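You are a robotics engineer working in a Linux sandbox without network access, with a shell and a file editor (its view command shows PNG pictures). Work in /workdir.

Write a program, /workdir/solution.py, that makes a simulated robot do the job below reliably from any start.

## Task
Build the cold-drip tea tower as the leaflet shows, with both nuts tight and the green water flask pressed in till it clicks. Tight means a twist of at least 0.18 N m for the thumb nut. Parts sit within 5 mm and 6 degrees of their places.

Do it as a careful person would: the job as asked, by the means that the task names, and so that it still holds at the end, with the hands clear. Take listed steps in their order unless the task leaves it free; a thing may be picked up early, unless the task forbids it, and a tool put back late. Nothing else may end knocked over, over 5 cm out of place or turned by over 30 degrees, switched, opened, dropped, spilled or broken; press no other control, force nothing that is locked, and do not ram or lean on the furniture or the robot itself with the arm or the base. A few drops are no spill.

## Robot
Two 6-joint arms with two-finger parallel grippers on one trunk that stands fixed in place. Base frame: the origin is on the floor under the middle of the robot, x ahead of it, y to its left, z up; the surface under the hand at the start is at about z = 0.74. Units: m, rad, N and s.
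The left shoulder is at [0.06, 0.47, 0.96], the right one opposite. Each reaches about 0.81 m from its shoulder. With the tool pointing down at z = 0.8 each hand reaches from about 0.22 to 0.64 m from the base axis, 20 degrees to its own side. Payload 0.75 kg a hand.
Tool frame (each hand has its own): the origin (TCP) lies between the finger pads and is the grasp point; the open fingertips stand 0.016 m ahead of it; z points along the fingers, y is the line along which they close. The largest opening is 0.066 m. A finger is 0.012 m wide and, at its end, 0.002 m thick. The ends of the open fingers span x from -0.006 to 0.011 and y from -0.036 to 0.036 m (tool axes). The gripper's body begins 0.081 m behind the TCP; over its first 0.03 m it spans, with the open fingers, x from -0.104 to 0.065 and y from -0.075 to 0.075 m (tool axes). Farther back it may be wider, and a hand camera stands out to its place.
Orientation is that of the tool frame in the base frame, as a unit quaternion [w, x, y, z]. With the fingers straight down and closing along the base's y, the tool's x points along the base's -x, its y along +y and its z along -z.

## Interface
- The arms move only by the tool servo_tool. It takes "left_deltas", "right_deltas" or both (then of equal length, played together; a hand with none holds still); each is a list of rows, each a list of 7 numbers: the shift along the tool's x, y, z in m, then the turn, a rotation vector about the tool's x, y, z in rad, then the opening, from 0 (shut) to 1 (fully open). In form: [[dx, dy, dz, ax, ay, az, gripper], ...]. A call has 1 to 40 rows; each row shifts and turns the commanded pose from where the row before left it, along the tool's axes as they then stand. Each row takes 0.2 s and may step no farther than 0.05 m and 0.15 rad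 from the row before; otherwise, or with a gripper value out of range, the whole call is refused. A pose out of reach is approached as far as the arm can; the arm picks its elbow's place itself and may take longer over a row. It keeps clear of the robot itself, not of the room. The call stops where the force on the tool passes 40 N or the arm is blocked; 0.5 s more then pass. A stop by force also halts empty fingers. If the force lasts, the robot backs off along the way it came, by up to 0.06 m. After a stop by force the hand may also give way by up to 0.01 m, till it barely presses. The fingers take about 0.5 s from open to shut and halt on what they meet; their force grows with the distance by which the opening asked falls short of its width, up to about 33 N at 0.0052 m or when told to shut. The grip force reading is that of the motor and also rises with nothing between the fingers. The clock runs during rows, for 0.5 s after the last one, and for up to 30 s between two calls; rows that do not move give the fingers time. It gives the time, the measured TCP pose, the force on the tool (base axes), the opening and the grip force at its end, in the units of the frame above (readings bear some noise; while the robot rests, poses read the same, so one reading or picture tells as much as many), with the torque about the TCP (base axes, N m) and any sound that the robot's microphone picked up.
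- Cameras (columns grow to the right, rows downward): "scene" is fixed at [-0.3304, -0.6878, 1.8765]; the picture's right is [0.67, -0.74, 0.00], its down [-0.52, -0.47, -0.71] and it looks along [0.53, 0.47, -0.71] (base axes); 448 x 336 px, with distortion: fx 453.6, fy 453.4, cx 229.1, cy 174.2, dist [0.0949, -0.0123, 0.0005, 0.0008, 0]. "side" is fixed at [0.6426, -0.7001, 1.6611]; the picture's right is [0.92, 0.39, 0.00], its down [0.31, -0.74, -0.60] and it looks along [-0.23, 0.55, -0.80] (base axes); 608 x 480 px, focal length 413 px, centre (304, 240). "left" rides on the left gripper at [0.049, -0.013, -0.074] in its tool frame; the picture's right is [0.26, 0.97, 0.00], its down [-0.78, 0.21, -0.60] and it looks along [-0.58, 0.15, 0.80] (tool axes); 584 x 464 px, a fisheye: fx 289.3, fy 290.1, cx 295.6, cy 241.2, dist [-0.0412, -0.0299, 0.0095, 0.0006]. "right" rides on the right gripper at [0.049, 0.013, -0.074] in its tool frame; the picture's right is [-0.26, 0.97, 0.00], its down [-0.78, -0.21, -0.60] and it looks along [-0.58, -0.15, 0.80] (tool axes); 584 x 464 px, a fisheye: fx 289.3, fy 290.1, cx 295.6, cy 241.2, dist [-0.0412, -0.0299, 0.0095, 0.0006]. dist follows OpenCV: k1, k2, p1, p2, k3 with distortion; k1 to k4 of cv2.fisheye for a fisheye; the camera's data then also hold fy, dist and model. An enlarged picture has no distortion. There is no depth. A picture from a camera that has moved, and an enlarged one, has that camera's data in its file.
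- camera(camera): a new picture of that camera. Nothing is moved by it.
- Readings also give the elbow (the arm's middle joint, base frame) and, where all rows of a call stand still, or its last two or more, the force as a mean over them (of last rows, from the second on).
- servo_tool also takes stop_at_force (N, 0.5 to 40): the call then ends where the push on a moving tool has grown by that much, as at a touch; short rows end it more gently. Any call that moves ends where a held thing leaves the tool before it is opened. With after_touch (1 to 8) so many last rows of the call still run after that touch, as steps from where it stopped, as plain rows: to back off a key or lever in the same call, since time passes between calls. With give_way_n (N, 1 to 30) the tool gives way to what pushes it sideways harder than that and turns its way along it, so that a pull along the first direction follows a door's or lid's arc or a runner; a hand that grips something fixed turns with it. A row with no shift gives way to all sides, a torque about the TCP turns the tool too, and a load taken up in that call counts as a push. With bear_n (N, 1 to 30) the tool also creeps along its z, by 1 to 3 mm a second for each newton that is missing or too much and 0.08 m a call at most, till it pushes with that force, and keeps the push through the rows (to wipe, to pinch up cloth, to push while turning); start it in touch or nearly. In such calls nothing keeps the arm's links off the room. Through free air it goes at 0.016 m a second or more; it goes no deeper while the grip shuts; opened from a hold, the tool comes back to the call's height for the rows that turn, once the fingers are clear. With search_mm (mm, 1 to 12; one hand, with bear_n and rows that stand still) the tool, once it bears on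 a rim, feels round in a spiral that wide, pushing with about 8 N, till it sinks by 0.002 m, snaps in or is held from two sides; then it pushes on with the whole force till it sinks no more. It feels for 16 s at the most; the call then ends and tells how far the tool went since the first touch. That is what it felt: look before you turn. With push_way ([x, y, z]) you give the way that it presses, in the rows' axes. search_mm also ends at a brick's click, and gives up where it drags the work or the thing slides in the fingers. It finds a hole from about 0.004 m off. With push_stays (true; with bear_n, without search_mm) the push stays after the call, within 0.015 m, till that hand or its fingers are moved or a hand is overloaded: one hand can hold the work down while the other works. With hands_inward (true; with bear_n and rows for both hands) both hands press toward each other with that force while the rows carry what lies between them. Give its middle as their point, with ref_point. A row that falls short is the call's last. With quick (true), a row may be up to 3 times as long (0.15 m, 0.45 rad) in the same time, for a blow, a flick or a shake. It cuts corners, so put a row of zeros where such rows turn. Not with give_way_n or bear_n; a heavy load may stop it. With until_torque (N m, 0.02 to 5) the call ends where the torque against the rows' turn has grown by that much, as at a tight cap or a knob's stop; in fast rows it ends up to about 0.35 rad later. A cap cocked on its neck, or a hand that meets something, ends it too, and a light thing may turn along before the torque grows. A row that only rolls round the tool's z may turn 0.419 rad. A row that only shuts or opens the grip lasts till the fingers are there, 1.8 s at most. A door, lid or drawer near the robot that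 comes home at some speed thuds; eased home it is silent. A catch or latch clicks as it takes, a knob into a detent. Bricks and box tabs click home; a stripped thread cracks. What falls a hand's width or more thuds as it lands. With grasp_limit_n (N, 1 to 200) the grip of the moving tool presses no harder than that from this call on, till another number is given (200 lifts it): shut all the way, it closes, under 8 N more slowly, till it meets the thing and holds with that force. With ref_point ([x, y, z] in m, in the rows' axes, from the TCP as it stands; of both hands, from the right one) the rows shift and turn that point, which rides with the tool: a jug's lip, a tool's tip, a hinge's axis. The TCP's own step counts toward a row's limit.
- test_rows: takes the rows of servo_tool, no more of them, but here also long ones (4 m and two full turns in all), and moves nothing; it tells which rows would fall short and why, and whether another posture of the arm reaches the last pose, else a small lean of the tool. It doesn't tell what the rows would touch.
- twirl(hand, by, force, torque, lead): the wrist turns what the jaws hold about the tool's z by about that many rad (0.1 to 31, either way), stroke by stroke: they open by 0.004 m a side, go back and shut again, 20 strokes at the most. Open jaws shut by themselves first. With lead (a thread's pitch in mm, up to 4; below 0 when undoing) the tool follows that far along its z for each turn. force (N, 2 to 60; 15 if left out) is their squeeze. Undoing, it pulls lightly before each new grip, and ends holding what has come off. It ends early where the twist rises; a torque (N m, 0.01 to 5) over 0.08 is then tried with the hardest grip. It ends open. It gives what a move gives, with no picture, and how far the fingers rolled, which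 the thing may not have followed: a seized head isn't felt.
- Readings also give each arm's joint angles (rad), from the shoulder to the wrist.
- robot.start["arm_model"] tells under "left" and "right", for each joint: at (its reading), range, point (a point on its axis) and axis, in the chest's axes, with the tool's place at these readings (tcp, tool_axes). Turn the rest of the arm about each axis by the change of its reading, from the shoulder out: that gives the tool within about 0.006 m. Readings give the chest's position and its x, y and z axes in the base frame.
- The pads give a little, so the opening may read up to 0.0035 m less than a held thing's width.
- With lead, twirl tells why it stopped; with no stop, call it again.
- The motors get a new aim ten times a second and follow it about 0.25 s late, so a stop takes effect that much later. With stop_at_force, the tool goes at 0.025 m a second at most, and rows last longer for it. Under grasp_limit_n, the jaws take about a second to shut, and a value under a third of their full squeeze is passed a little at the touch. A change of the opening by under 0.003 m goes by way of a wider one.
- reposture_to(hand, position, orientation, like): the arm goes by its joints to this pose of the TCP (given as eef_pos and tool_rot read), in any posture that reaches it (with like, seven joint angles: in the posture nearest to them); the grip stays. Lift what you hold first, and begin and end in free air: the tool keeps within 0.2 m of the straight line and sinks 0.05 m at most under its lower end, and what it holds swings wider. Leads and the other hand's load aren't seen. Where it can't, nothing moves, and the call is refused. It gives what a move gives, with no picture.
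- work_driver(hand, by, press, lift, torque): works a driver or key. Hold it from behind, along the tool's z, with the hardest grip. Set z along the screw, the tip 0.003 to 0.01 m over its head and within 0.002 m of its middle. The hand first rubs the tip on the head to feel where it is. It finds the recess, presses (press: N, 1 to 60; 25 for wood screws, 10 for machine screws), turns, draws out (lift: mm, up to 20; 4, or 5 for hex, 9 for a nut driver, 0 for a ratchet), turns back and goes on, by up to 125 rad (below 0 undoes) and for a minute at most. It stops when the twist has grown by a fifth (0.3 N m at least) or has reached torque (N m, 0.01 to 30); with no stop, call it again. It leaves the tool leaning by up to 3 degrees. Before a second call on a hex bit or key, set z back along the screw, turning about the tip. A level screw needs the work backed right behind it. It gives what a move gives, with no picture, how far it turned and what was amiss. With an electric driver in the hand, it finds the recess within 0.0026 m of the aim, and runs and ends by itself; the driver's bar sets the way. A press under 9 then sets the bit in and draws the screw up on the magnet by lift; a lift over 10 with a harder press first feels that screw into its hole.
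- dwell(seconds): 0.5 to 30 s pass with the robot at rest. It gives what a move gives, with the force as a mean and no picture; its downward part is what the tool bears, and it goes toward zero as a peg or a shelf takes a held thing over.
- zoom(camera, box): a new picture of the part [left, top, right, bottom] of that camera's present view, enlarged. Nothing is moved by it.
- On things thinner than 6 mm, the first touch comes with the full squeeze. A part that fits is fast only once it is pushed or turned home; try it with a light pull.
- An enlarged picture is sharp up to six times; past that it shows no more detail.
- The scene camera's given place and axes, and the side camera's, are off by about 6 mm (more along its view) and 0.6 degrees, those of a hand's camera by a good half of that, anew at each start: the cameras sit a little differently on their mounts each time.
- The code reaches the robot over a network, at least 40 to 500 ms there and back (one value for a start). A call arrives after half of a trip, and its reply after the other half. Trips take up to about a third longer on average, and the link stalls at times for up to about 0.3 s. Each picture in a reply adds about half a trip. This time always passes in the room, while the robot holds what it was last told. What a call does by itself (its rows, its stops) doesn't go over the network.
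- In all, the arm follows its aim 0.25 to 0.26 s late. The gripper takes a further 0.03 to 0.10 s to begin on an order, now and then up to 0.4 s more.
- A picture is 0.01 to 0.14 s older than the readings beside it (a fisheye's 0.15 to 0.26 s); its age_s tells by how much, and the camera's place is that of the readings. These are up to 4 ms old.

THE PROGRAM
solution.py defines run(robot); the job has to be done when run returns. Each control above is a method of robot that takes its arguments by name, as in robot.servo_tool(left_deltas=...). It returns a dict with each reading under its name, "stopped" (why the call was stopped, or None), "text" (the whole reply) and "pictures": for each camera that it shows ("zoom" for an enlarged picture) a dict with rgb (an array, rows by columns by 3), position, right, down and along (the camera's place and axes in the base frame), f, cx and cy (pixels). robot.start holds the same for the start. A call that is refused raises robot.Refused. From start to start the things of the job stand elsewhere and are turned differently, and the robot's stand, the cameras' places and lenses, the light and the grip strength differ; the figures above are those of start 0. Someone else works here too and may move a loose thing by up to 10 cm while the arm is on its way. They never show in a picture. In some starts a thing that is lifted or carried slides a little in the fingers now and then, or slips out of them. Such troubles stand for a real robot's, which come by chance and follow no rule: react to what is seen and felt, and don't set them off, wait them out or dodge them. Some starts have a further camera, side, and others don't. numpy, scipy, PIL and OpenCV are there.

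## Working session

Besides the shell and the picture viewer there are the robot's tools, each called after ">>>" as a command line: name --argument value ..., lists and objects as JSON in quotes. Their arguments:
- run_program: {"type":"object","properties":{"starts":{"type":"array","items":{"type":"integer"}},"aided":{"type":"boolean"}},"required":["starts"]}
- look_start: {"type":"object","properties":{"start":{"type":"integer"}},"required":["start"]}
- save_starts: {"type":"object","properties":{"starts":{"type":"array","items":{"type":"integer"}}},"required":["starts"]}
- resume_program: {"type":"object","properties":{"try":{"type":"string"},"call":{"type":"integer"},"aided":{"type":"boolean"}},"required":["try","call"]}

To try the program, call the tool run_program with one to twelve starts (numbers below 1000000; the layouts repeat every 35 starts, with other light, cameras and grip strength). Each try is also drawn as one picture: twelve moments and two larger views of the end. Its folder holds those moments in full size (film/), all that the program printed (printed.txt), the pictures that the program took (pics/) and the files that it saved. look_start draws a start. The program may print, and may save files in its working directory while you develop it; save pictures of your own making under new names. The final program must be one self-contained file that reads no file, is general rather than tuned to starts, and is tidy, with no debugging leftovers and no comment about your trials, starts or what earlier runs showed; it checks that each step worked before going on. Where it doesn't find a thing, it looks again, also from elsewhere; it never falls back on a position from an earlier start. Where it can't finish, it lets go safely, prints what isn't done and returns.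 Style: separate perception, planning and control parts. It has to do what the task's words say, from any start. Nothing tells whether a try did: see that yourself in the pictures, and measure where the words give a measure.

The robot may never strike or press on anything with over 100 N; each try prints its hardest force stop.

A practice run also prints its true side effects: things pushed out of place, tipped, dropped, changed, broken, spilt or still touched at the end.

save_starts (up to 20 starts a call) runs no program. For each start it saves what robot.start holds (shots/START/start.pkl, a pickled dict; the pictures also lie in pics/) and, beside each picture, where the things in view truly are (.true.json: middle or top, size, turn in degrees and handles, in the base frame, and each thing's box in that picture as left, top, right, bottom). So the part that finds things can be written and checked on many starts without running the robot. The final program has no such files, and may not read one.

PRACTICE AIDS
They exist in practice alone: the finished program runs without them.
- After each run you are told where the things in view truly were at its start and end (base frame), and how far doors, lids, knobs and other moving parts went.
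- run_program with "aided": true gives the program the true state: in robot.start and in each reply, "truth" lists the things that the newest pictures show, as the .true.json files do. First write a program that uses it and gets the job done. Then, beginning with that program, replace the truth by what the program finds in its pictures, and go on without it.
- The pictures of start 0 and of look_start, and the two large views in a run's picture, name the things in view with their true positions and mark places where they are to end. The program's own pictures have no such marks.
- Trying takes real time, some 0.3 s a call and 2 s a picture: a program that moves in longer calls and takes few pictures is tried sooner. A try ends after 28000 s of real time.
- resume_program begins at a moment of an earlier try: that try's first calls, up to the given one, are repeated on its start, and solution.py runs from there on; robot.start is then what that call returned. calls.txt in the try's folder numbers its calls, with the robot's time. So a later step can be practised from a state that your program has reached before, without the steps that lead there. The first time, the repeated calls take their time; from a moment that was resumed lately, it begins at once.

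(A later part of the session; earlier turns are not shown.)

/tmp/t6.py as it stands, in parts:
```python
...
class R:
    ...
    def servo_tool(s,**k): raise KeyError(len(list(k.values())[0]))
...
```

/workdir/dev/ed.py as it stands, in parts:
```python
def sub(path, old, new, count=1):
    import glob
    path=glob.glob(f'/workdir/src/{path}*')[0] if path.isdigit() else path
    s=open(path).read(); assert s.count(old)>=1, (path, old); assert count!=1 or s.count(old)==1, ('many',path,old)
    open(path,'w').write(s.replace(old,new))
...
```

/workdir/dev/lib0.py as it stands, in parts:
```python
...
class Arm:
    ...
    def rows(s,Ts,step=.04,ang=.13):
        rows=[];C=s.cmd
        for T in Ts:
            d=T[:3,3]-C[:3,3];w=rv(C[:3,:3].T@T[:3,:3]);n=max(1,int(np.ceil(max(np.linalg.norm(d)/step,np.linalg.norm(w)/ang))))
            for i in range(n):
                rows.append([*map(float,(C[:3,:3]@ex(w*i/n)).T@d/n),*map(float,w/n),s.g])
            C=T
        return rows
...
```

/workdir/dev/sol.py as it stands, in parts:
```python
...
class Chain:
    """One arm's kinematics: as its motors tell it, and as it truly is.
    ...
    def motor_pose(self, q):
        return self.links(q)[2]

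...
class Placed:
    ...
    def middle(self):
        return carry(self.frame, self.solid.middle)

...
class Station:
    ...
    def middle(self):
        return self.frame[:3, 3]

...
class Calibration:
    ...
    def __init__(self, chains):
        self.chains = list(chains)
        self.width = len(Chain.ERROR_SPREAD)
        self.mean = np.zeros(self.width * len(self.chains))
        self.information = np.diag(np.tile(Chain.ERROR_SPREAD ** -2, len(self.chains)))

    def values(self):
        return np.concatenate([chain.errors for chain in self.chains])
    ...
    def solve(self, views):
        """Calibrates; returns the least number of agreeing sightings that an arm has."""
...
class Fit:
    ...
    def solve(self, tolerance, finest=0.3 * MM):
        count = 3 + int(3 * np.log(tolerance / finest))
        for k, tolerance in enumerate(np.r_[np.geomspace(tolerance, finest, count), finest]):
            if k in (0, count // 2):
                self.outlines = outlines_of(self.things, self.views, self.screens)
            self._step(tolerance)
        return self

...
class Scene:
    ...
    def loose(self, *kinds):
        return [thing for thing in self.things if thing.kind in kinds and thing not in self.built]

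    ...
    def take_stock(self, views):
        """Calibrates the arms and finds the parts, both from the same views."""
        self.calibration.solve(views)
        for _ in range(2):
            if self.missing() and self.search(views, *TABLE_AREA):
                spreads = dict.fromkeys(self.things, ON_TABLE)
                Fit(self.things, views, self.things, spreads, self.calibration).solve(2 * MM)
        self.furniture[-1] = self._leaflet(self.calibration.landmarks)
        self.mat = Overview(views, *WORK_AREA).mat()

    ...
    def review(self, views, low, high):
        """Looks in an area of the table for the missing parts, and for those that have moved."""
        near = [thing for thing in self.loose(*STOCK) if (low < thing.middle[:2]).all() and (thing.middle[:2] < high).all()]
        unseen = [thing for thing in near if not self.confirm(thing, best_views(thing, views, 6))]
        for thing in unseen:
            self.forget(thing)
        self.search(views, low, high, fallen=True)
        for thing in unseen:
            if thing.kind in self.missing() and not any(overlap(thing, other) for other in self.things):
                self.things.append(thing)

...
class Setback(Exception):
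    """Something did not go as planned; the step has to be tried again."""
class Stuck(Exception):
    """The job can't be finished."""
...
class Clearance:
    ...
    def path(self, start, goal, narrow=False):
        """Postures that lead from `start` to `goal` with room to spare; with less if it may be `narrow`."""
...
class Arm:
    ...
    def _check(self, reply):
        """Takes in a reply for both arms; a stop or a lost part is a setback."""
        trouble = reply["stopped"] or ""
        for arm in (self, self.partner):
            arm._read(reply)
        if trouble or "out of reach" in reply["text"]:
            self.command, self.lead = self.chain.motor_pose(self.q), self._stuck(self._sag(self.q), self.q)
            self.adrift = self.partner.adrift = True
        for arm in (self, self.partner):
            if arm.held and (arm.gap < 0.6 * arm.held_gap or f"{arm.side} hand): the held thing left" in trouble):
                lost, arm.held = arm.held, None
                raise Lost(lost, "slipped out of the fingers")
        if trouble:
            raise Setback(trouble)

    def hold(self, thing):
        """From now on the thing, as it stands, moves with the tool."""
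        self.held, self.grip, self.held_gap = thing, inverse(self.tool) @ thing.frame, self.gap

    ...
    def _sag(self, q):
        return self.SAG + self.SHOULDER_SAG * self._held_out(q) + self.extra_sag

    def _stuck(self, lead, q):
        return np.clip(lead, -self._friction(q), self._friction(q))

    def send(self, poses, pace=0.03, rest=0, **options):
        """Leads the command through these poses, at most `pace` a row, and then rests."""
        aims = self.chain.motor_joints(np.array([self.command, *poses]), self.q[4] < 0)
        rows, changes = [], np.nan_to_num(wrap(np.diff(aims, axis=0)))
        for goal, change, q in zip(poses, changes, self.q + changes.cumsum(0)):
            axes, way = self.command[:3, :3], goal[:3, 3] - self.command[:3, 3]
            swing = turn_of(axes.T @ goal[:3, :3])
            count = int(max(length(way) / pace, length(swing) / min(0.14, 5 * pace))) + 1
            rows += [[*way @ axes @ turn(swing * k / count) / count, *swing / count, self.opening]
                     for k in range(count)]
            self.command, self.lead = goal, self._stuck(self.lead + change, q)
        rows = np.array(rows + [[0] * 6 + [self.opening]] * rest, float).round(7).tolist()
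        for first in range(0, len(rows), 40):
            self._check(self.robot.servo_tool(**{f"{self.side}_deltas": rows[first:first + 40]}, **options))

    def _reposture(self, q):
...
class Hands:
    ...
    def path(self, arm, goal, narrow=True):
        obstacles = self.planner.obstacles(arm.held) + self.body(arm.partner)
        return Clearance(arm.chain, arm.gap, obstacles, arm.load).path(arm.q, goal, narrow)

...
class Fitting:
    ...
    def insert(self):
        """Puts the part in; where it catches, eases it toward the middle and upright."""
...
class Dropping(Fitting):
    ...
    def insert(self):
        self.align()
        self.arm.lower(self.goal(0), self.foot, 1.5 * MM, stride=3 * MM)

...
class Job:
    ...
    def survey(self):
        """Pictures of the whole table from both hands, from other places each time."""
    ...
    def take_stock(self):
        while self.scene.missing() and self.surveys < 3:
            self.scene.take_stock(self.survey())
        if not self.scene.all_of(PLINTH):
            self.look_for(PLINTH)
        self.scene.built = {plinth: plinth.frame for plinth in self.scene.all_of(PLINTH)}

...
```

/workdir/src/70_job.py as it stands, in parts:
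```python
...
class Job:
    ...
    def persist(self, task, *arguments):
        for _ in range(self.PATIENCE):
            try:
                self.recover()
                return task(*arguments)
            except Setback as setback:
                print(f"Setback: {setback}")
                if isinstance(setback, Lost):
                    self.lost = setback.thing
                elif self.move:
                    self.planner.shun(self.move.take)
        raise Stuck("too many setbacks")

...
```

```bash
cd /workdir; cat > /tmp/e1.py <<'EOF'
from ed import *
sub('30','''        self.information = np.diag(np.tile(Chain.ERROR_SPREAD ** -2, len(self.chains)))
''','''        self.information = np.diag(np.tile(Chain.ERROR_SPREAD ** -2, len(self.chains)))
        self.landmarks = np.zeros((0, 3))
''')
sub('40','''        self.calibration.solve(views)
        for _ in range(2):''','''        if self.calibration.solve(views) < 30:
            return
        for _ in range(2):''')
sub('40','''        near = [thing for thing in self.loose(*STOCK) if (low < thing.middle[:2]).all() and (thing.middle[:2] < high).all()]
''','''        near = [thing for thing in self.loose(*STOCK) if ((low < thing.middle[:2]) & (thing.middle[:2] < high)).all()]
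''')
sub('60','''        if trouble or "out of reach" in reply["text"]:
            self.command, self.lead = self.chain.motor_pose(self.q), self._stuck(self._sag(self.q), self.q)
            self.adrift = self.partner.adrift = True
''','''        if trouble or "out of reach" in reply["text"]:
            self._lose_command()
''')
sub('60','''    def hold(self, thing):
''','''    def _lose_command(self):
        """The command is no longer known; the next travel sets it anew."""
        self.command, self.lead = self.chain.motor_pose(self.q), self._stuck(self._sag(self.q), self.q)
        self.adrift = self.partner.adrift = True

    def hold(self, thing):
''')
sub('60','''            self._check(self.robot.servo_tool(**{f"{self.side}_deltas": rows[first:first + 40]}, **options))
''','''            try:
                reply = self.robot.servo_tool(**{f"{self.side}_deltas": rows[first:first + 40]}, **options)
            except self.robot.Refused as refusal:
                self._lose_command()
                raise Setback(f"a move of the {self.side} arm was refused: {refusal}") from None
            self._check(reply)
''')
sub('70','''            except Setback as setback:
                print(f"Setback: {setback}")
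                if isinstance(setback, Lost):''','''            except (Setback, np.linalg.LinAlgError) as setback:
                print(f"Setback: {setback}")
                if isinstance(setback, Lost):''')
EOF
./q /tmp/e1.py; sed -n 1,289p src/70_job.py; cat src/65_hands.py
```

```text
# ======================================================================================
# Job: fitting one part
# ======================================================================================

class Fitting:
    """One arm holds a part over its seat and puts it in; the other one watches."""

    def __init__(self, hands, step, thing, stance):
        self.hands, self.step, self.thing, self.stance = hands, step, thing, stance
        self.arm, self.depth = hands.arms[stance.side], step.depth * MM
        self.watcher, self.shown = self.arm.partner, False
        self.left = 0.0  # how far above its seat the part should stand by itself

    def entry(self):
        """Points round the place where the part meets its seat."""
        seat, skin = self.hands.planner.seat(self.step), self.thing.solid.skin
        foot = thinned(skin[skin[:, 2] < 12 * MM], 12 * MM)
        return np.vstack([carry(raised(seat, self.step.depth * MM + up), foot) for up in (3 * MM, 20 * MM)])

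    def take_places(self):
        hands = self.hands
        hands.hover(self.stance)
        sweep = [piece for q in hands.postures(self.stance)
                 for piece in arm_pieces(self.arm.chain, q, FULL_GAP)]
        carried = [Placed(self.thing.solid, part) for part in passes(self.stance.part, self.stance.rise, 0, 0.02)]
        sight = heading(self.thing.middle - self.arm.chain.camera(self.arm.q)[:3, 3])
        _, posture = hands.planner.viewpoint(
            self.watcher.side, self.watcher.gap, self.entry(),
            hands.planner.obstacles(self.thing) + sweep, [sight - np.pi / 2, sight + np.pi / 2], 0.55, carried)
        if posture is not None:
            hands.move(self.watcher, posture)

    def measure(self, views=None):
        """Measures the part anew; returns how far it is aside of its seat, above it and turned."""
        if views is None:
            self.arm.send([], rest=1)
            views = [self.arm.look()] + self.watcher.look_closely(self.entry())
        pivot = self.arm.tool @ pose(PAD) if self.arm.held else self.thing.frame
        self.shown = self.hands.scene.measure_at_tower(self.thing, views, pivot) > SHOWS
        if self.arm.held:
            self.arm.hold(self.thing)
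        if not self.hands.scene.tower_shows:
            raise Setback("the tower is no longer where it was")
        return self.offset()

    def offset(self):
        twist = difference(self.thing.frame, self.seat())
        return length(twist[:2]), twist[2], length(twist[3:])

    def seat(self):
        """Where the part belongs, turned as little as may be from how it is turned now."""
        seat, axes = self.hands.planner.seat(self.step), upright(self.thing.frame)[:3, :3]
        if self.thing.kind.period:
            axes = about_z(wrap(heading(seat[:3, 0]) - heading(axes[:, 0]), self.thing.kind.period)) @ axes
        return pose(seat[:3, 3], axes)

    def goal(self, height):
        return raised(self.seat(), height) @ inverse(self.arm.grip)

    @property
    def foot(self):
        return self.arm.grip[:3, 3]

    def align(self):
        """Makes the part plumb and upright: just above its entry, unless it is in already."""
        for _ in range(4):
            aside, height, turned = self.measure()
            if not self.shown or turned > 0.6:
                raise Setback(f"the {self.thing.kind.name} isn't held as it should be")
            if aside < 1.5 * MM and turned < 0.02 and height < self.depth + 8 * MM:
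                return
            if height < self.depth - 4 * MM:
                self.arm.lower(self.goal(height), self.foot, 1.5 * MM, 0.02)
                return
            if height < self.depth + 3 * MM:
                self.arm.rise(self.depth + 12 * MM - height)
            self.arm.lower(self.goal(self.depth + 5 * MM), self.foot, 0.8 * MM, 0.012)

    def sink(self):
        """Lowers the part till it bears on something."""
        arm, entered = self.arm, self.depth - 2 * MM
        if self.offset()[1] > self.depth + 1.5 * MM:
            if arm.lower(self.goal(entered), self.foot, 0.4 * MM, stride=2.5 * MM, push=2.5) > 1.2 * MM:
                return
        if self.offset()[1] > 25 * MM and arm.lower(self.goal(entered - 8 * MM), self.foot, stride=3 * MM) < 2 * MM:
            if arm.lower(self.goal(8 * MM), self.foot, 2 * MM, 0.025) > 2 * MM:
                return
        arm.lower(self.goal(-8 * MM), self.foot, stride=3 * MM)

    def is_home(self):
        """With a sieve or a spreader, the fingertips may meet the rim below before it is quite down."""
        return self.offset()[1] < (4.5 if self.thing.kind in (SIEVE, SPREADER) else 2) * MM

    def insert(self):
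        """Puts the part in; where it catches, eases it toward the middle and upright."""
        self.align()
        stalls, before = 0, np.inf
        for attempt in range(14):
            self.sink()
            aside, height, turned = self.measure()
            if self.is_home():
                return
            stalls, before = (stalls + 1) * (height > before - 1.5 * MM), height
            astray = height > self.depth - 8 * MM and (aside > 2.5 * MM or turned > 0.06)
            if astray or stalls % 4 == 3:
                self.arm.rise(10 * MM)
                self.align()
            else:
                miss = self.arm.miss(self.goal(height), self.foot)
                feel = about_z(2.4 * attempt)[:, 0] * 0.3 * MM
                self.arm.nudge(miss[:3] + unit(miss[:3] + feel) * 0.7 * MM, miss[3:] * (turned > 0.015), self.foot)
        raise Setback(f"the {self.thing.kind.name} doesn't go in")

    def withdraw(self):
        self.hands.let_go(self.stance)
        if self.thing.kind is POST:
            self.arm.nudge(-self.arm.tool[:3, 2] * 50 * MM)
        else:
            self.arm.rise(Planner.rise_over(self.thing, self.stance.grasp, self.stance.part, 5 * MM))

    def sits(self, views=None):
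        self.thing.frame = raised(self.seat(), self.left)
        aside, height, turned = self.measure(views)
        return self.shown and aside < 3.5 * MM and abs(height - self.left) < 2.5 * MM and turned < 0.08

    def check(self):
        """Sees that the part sits in its seat, if need be from elsewhere, and counts it as built."""
        if not self.sits():
            arms = self.hands.go_round(self.entry(), (0.9, -0.9), 0.6)
            if not self.sits([view for arm in arms for view in arm.look_closely(self.entry())]):
                if self.shown:
                    raise Setback(f"the {self.thing.kind.name} doesn't sit right")
                raise Lost(self.thing, "is not in its seat")
        self.hands.scene.straighten()
        self.hands.scene.built[self.thing] = self.thing.frame = raised(self.seat(), self.left)

    def run(self):
        try:
            self.take_places()
            self.insert()
        except Lost:
            if self.offset()[0] > 20 * MM:
                raise
        self.withdraw()
        self.check()


class Dropping(Fitting):
    """The fingers don't fit into the sieve, so the tea ball is let go in its mouth."""

    def insert(self):
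        self.align()
        self.arm.lower(self.goal(0), self.foot, 1.5 * MM, stride=3 * MM)

    def check(self):
        self.step = self.step._replace(height=4, depth=20)
        self.thing.frame = self.seat()
        sieve = self.hands.scene.all_of(SIEVE)[0]
        if not any(holds_tea(sieve, view) for arm in self.hands.go_round(self.entry(), (0, 2, -2), 1.5)
                   for view in arm.look_closely(carry(sieve.frame, sieve.solid.skin))):
            raise Lost(self.thing, "is not in the sieve")
        self.hands.scene.built[self.thing] = self.thing.frame


class Pressing(Fitting):
    """The flask is home only once it has clicked."""

    def insert(self):
        self.arm.heard = ""
        super().insert()

    def is_home(self):
        return "snap" in self.arm.heard or "click" in self.arm.heard

    def sink(self):
        super().sink()
        for push in (6, 9, 12, 15):
            if not self.is_home() and self.offset()[1] < self.depth / 2:
                self.arm.lower(self.goal(-8 * MM), self.foot, 3 * MM, stride=3 * MM, push=push)

    def sits(self, views=None):
        return super().sits(views) and self.is_home()


class Screwing(Fitting):
    """Turns a nut down its stud stroke by stroke, the tilted hand swinging round the stud.

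    The fingers can give their full twist only on two of the nut's ten flats. Where they slip
    over its corners, the stroke ends, and the next one begins a third of a flat farther round.
    """

    PITCH, TRAVEL = 1.25 * MM, 7.5 * MM
    STRIDE, CREEP, FLAT = np.radians([15, 4, 36])
    FELT, FIRM = 0.1, 0.19  # N m
    PROOF = 0.11  # N m: by how much a stroke's twists must exceed FIRM, in all, for the nut to be tight

    def __init__(self, hands, step, nut):
        hands.scene.straighten()
        super().__init__(hands, step._replace(height=step.height - self.TRAVEL / MM), nut, hands.planner.turning(nut))
        self.left, self.idle = self.offset()[1], []
        self.ran_freely, self.excesses = np.inf, []

    def run(self):
        for _ in range(4):
            self.find()
            try:
                self.tighten()
            except Lost:
                self.hands.let_go(self.stance)
            self.arm.rise(self.stance.rise)
            if self.is_tight():
                self.left = 0.0
                return self.check()
        raise Setback("the fingers keep slipping off the nut")

    def is_tight(self):
        """Two strokes, each with a fresh grip, have proved it; or a weak grip has done all it can."""
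        excesses = np.array(self.excesses)
        return (excesses >= self.PROOF).sum() >= 2 or (excesses > 0).sum() >= 7

    def find(self):
        self.take_places()
        if not self.sits():
            self.check()
            self.take_places()
        self.left = np.clip(self.offset()[1], 0, self.TRAVEL)
        self.hands.scene.straighten()

    def tighten(self):
        arm, stance, start = self.arm, self.stance, 0.0
        seat = pose(self.seat()[:3, 3], stance.part[:3, :3])
        arm.set_gap(opening_for(stance.grasp.width))
        for _ in range(int(60 / stance.sweep) + 12):
            nut = self.hands.scene.built[self.thing] = raised(seat, self.left)
            self.hands.close_on(self.thing, stance._replace(part=spun(nut, -start), grasp=self.grasp()), 0.7 * MM)
            end, slipped = self.stroke(nut, start)
            self.hands.let_go(stance)
            if self.is_tight():
                return
            if len(self.excesses) > 15:
                break
            self.left = max(self.left - (end - start) / (2 * np.pi) * self.PITCH, 0)
            start = (start + slipped * self.FLAT / 3) % (self.FLAT - 0.01) * bool(self.excesses)
            back = np.array([spun(raised(nut, 7 * MM), -angle) for angle in np.linspace(end, start, 5)])
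            arm.travel(arm.chain.joints(back @ stance.grasp.frame, stance.flipped), rest=1)
        raise Setback("the nut doesn't get tight")

    def grasp(self):
        """The next stroke's grasp: while they keep slipping, the fingers reach less far, then farther."""
        grasp, farther = self.stance.grasp, (0, -2.5 * MM, 2.5 * MM)[len(self.excesses) // 4 % 3]
        return grasp._replace(frame=pose((farther, 0, 0)) @ grasp.frame)

    def stroke(self, nut, angle):
        """Turns on as far as the arm or the nut allows; tells to what angle, and if the fingers slipped."""
        arm, sweep = self.arm, self.stance.sweep
        excess = peak = resisted = 0.0
        slipped = False
        while angle < sweep - 0.01 and excess < self.PROOF and not slipped:
            stride = min(self.stride(), sweep - angle)
            angle, foot = angle + stride, arm.grip[:3, 3]
            miss = arm.miss(spun(nut, -angle) @ inverse(arm.grip), foot)
            lift = np.clip(arm.borne - 1, -2, 2) * 0.3 * MM + min(miss[2] + 1.5 * MM, 0)
            arm.nudge(np.r_[miss[:2], lift], miss[3:], foot, pace=0.028)
            twist = self.beyond_friction(angle, arm.moment[2])
            self.ran_freely = (self.ran_freely + stride) if twist < self.FELT else 0
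            excess, peak = excess + max(twist - self.FIRM, 0), max(peak, twist)
            resisted += stride * (twist > self.FELT)
            slipped = peak > 1.3 * self.FELT and twist < peak - 0.06 or resisted > 0.5
        if self.ran_freely > self.FLAT:
            self.excesses.clear()
        else:
            self.excesses.append(excess)
        return angle, excess < self.PROOF and slipped

    def stride(self):
        if self.ran_freely < self.FLAT:
            return self.CREEP
        return self.STRIDE if self.left > 0.4 * self.PITCH else self.STRIDE / 2

    def beyond_friction(self, angle, moment):
        """A moment, less what the joints' friction gave at this angle while the nut ran freely."""
        if self.left > 3 * self.PITCH and len(self.idle) < 24 and moment < 0.5:
            self.idle.append((angle, moment))
        angles, moments = np.transpose(self.idle or [(0, 0.07)])
        twist = moment - np.average(moments, weights=np.exp(-np.abs(angles - angle) / 0.15))
        if abs(twist) < 0.06:
            self.idle.append((angle, moment))


# ======================================================================================
# Control: both arms among the parts
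# ======================================================================================

PARKED = np.array([0, -0.3, 1.6, 0, 1.5, 0])


def upright(frame, up=UP):
    """`frame`, turned about its origin the shortest way till its direction `up` points up."""
    way = frame[:3, :3] @ up
    swing = np.cross(way, UP)
    return nudged(frame, np.r_[0, 0, 0, unit(swing) * np.arctan2(length(swing), way[2])])


class Hands:
    """Takes parts, carries them and sets them down, with the arms clear of each other."""

    def __init__(self, robot):
        self.arms = {side: Arm(robot, side) for side in SIDES}
        for arm, partner in itertools.permutations(self.arms.values()):
            arm.partner = partner
        chains = {side: arm.chain for side, arm in self.arms.items()}
        self.scene = Scene(chains.values())
        self.planner = Planner(self.scene, chains)

    def body(self, arm):
        return arm_pieces(*arm.state)

    def path(self, arm, goal, narrow=True):
        obstacles = self.planner.obstacles(arm.held) + self.body(arm.partner)
        return Clearance(arm.chain, arm.gap, obstacles, arm.load).path(arm.q, goal, narrow)

    def park(self, arm):
        if np.abs(arm.q - PARKED).max() > 0.1:
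            arm.travel(self.path(arm, PARKED))

    def move(self, arm, goal):
        """Brings an arm into a posture; if need be, it bends its wrist over where it parks."""
        try:
            arm.travel(self.path(arm, goal, narrow=False), rest=3)
        except NoWay:
            self.park(arm.partner)
            for bend in (arm.q[4], goal[4]) if arm.q[4] * goal[4] < 0 else ():
                arm.travel(self.path(arm, np.r_[PARKED[:4], 0.3 * np.sign(bend), 0]))
            arm.travel(self.path(arm, goal), rest=3)

    def make_room(self, arm, postures):
        """Parks the other arm if it is near to where this one is going."""
        clearance = Clearance(arm.chain, FULL_GAP, self.body(arm.partner), arm.load, floor=0)
        if any(clearance.at(q) < clearance.PLENTY for q in postures):
            self.park(arm.partner)

    def postures(self, stance):
        """The postures that an arm passes as it works in a stance."""
        parts = passes(stance.part, stance.rise, stance.sweep, 0.05)
        return self.arms[stance.side].chain.joints(parts @ stance.grasp.frame, stance.flipped)

    def hover(self, stance):
        """Brings an arm above a stance."""
        arm = self.arms[stance.side]
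        self.make_room(arm, self.postures(stance))
        self.move(arm, arm.chain.joints(raised(stance.tool, stance.rise), stance.flipped))
        return arm

    def go_round(self, spots, azimuths, slope):
        """Aims a camera at the spots along each of the azimuths; yields the arm each time."""
        obstacles = self.planner.obstacles()
        for azimuth in azimuths:
            offers = {arm: self.planner.viewpoint(arm.side, arm.gap, spots, obstacles, [azimuth], slope)
                      for arm in self.arms.values()}
            arm = min(offers, key=lambda arm: offers[arm][0])
            if offers[arm][1] is not None:
                self.make_room(arm, [offers[arm][1]])
                self.move(arm, offers[arm][1])
                yield arm

    def close_on(self, thing, stance, tolerance):
        """Comes down round a part and grips it."""
        arm = self.arms[stance.side]
        if arm.lower(stance.tool, PAD, tolerance, 0.03, stride=12 * MM) > 3 * MM:
            raise Setback(f"the fingers don't get round the {thing.kind.name}")
        arm.set_gap(0, 10 if thing.kind is TEA_BALL else 200)
        if not -5 * MM < arm.gap - stance.grasp.width < 2 * MM:
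            raise Setback(f"the fingers missed the {thing.kind.name}")
        aside = arm.tool[:3, 1] * (arm.tool[:3, 1] @ arm.miss(stance.tool, PAD)[:3])
        thing.frame = pose(-aside) @ stance.part
        arm.hold(thing)

    def find_below(self, thing, stance):
        """Goes above a part and looks at it; returns the stance for the part as it lies."""
        arm, planned = self.hover(stance), thing.frame
        if not self.scene.confirm(thing, [arm.look()]):
            raise Lost(thing, "is no longer where it was")
        if length(difference(thing.frame, planned)[3:]) > 0.25:
            raise Lost(thing, "is not turned as it was")
        return stance._replace(part=thing.frame @ inverse(planned) @ stance.part)

    def take(self, thing, stance):
        arm, stance = self.arms[stance.side], self.find_below(thing, stance)
        arm.opening = opening_for(stance.grasp.width) / FULL_GAP
        arm.lower(raised(stance.tool, stance.rise - 25 * MM), PAD, 2 * MM, 0.02, 25 * MM)
        self.close_on(thing, stance, 1.2 * MM)
        arm.rise(stance.rise)

    def let_go(self, stance):
        """Opens the fingers; if they meet something as they spread, they draw back from it."""
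        arm, width = self.arms[stance.side], stance.grasp.width
        arm.unload()
        arm.held = None
        arm.set_gap(opening_for(width))
        if arm.gap < opening_for(width) - 5 * MM:
            arm.set_gap((arm.gap + width) / 2)

    def leave(self, thing, stance):
        """Rises from a part on the table and sees that it lies as it should."""
        arm, thing.frame = self.arms[stance.side], stance.part
        arm.rise(stance.rise, rest=3)
        if not self.scene.confirm(thing, [arm.look()]):
            raise Lost(thing, "isn't where it was left")

    def set_down(self, thing, stance):
        arm = self.hover(stance)
        self.scene.track(thing, [arm.look()], arm.tool @ pose(PAD))
        arm.hold(thing)
        axes = upright(stance.tool @ arm.grip, stance.part[2, :3])[:3, :3]
        stance = stance._replace(part=pose(stance.part[:3, 3], axes))
        goal = stance.part @ inverse(arm.grip)
        arm.lower(raised(goal, 8 * MM), PAD, 4 * MM, 0.02, 15 * MM)
        arm.lower(raised(goal, -10 * MM), PAD, stride=4 * MM)
        self.let_go(stance)
        self.leave(thing, stance)

    def tow(self, thing, start, end):
        """Puts the shut fingertips into a hole of a shelf and draws it along the table."""
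        arm, tip = self.arms[start.side], PAD + UP * 7 * MM
        way = (end.tool - start.tool)[:3, 3]
        start = self.find_below(thing, start)
        arm.set_gap(0, 10)
        arm.lower(raised(start.tool, 10 * MM), tip, 0.8 * MM, 0.02, 15 * MM)
        arm.lower(start.tool, tip, stride=3 * MM)
        arm.unload()
        for share in np.linspace(0, 1, 2 + int(length(way) / (10 * MM)))[1:]:
            arm.nudge(arm.miss(pose(share * way) @ start.tool, tip)[:3] + UP * max(arm.borne - 3, 0) * MM, point=tip)
        arm.rise(20 * MM)
        arm.opening = 1.0
        self.leave(thing, end)

    def break_off(self, move):
        """Frees the hand in the middle of a move; a part that it carries goes back where it was."""
        arm = self.arms[move.take.side]
        stance = min(move.take, move.put, key=lambda stance: length((stance.tool - arm.tool)[:2, 3]))
        if move.how == "turn" or not arm.held:
            arm.held = None
            arm.set_gap(0 if move.how == "tow" else max(opening_for(stance.grasp.width), arm.gap))
        miss = arm.miss(raised(stance.tool, stance.rise), PAD)
        if length(miss[:2]) < 60 * MM and miss[2] > 5 * MM:
            arm.rise(miss[2])
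        if arm.held:
            self.set_down(move.thing, move.take)
        else:
            arm.set_gap(FULL_GAP)
```

```bash
cd /workdir; grep -n "def mat" -A22 src/35_edges.py; cat > /tmp/e2.py <<'EOF'
from ed import *
sub('70','''            self.scene.take_stock(self.survey())
''','''            self.scene.take_stock(self.survey())
        if self.scene.mat is None:
            raise Stuck("the hands' cameras show too little of the room")
''')
EOF
./q /tmp/e2.py
cat > dev/final.py <<'EOF'
import glob
parts=[open(f).read().strip('\n') for f in sorted(glob.glob('/workdir/src/[1-8]*.py'))]
text='\n\n\n'.join(parts)+'\n'
open('/workdir/solution.py','w').write(text)
lines=text.split('\n')
print(len(lines),'lines; longest',max(map(len,lines)),[i+1 for i,l in enumerate(lines) if len(l)>120])
compile(text,'solution.py','exec')
EOF
./p dev/final.py; head -50 solution.py; grep -n "open(\|truth\|pickle\|import " solution.py; cd /tmp && python -c "
import sys; sys.path.insert(0,'/workdir'); import solution; print(solution.run)"; rm -rf /workdir/__pycache__
```

```text
34:    def match(self, tolerance):
35-        """Looks across each edge point for the likeliest edge in the picture.
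36-
37-        Gives the points, the pixels by which they move across the edge for a shift, the
38-        pixels by which they miss, the tolerance in pixels and the edges' contrast.
39-        """
40-        places = carry(self.thing.frame, self.points)
41-        pixels, slopes = self.view.slopes(places)
42-        along = unit(np.einsum("nij,nj->ni", slopes, self.tangents @ self.thing.frame[:3, :3].T))
43-        across = along[:, ::-1] * [1, -1]
44-        rates = np.einsum("ni,nij->nj", across, slopes)
45-        spread = np.clip(tolerance * length(rates), 0.7, 24)
46-        reach = int(2.5 * spread.max()) + 3
47-        steps = np.arange(-reach, reach + 1)
48-        line = pixels[:, None] + steps[:, None] * across[:, None]
49-        strip = np.mean([self.view.tones_at(line + aside * along[:, None]) for aside in (-2.4, -1.2, 0, 1.2, 2.4)], 0)
50-        contrast = length(strip[:, 2:] - strip[:, :-2]) / 2
51-        before, here, after = contrast[:, :-2], contrast[:, 1:-1], contrast[:, 2:]
52-        peak = (here > before) & (here >= after)
53-        offsets = steps[2:-2] + peak * (before - after) / (2 * np.minimum(before - 2 * here + after, -1e-6))
54-        here = here * peak
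55-        best = (clearness(here) * np.sqrt(here) * np.exp(-0.5 * (offsets / spread[:, None]) ** 2)).argmax(1)
56-        rows = np.arange(len(best))
--
208:    def mat(self):
209-        """The room above the largest plain area."""
210-        plain = length(self.STEP * self.layer(0)[1][..., :2]) < 0.16
211-        _, labels, sizes, _ = cv2.connectedComponentsWithStats(cv2.erode(np.uint8(plain), np.ones((7, 7))))
212-        cells = np.argwhere(labels == 1 + sizes[1:, cv2.CC_STAT_AREA].argmax())
213-        corners = (self.low + cells[ConvexHull(cells).vertices] * self.CELL) / MM
214-        return Hull([(x, y, z) for x, y in corners for z in (0, 2000)])
215-
216-    def candidates(self, kind, rest, count):
217-        """The likeliest places of a part that lies on the table as `rest` has it, with scores.
218-
219-        A guess is a cell and a turn. Coarse guesses are sifted by tint, then by edges too;
220-        the best of them are refined.
221-        """
222-        period = kind.period if abs(rest[2, 2]) > 0.99 else 2 * np.pi
223-        yaws = np.linspace(0, period, int(period * kind.shape.reach / (3 * MM)) + 1, endpoint=False)
224-        body, shape = Thing(kind, rest), (*self.blocks * self.COARSE, len(yaws))
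225-        top = self._top_of(body)
226-        likeness = {index: tint_likeness(kind, self.STEP * self.layer(index)[1]) for index in set(self._levels(top))}
227-        near = cv2.blur(np.float32(np.max(list(likeness.values()), 0)), (35, 35))[::3, ::3]
228-        cells = np.argwhere(near >= min(0.06 + kind.shape.reach, near.max())) * 3
229-        guesses = np.vstack([np.c_[cells, np.full(len(cells), k)] for k in range(0, len(yaws), 2)])
230-        guesses = guesses[np.argsort(-self._tint_score(guesses, yaws, top[::4], likeness))[:80000]]
2873 lines; longest 120 []
"""Builds the cold-drip tea tower with two arms.

Geometry    rigid motions, the arms' kinematics and the shapes of the parts
Perception  self-calibration of the arms; finding and measuring parts in pictures
Planning    grasps, placements and collision-free paths
Control     accurate motion of the soft arms
Job         the leaflet's steps, each one checked before the next
"""
import collections
import contextlib
import copy
import functools
import itertools
from typing import NamedTuple

import cv2
import numpy as np
import scipy.sparse as sparse
from scipy.linalg import block_diag
from scipy.sparse.csgraph import connected_components, dijkstra
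from scipy.spatial import ConvexHull, KDTree
from scipy.spatial.distance import cdist
from scipy.spatial.transform import Rotation

# ======================================================================================
# Geometry: rigid motions
# ======================================================================================

MM = 1e-3
TABLE_Z = 0.74
UP = np.array([0.0, 0.0, 1.0])


def turn(vector):
    """Rotation matrix of a rotation vector."""
    return cv2.Rodrigues(np.array(vector, float))[0]


def turn_of(matrix):
    """Rotation vector of a rotation matrix."""
    return Rotation.from_matrix(matrix).as_rotvec()


def about_x(angle):
    c, s = np.cos(angle), np.sin(angle)
    return np.array([[1, 0, 0], [0, c, -s], [0, s, c]])


def about_y(angle):
    c, s = np.cos(angle), np.sin(angle)
9:import collections
10:import contextlib
11:import copy
12:import functools
13:import itertools
14:from typing import NamedTuple
16:import cv2
17:import numpy as np
18:import scipy.sparse as sparse
19:from scipy.linalg import block_diag
20:from scipy.sparse.csgraph import connected_components, dijkstra
21:from scipy.spatial import ConvexHull, KDTree
22:from scipy.spatial.distance import cdist
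23:from scipy.spatial.transform import Rotation
<function run at 0x7fc862355d00>
```

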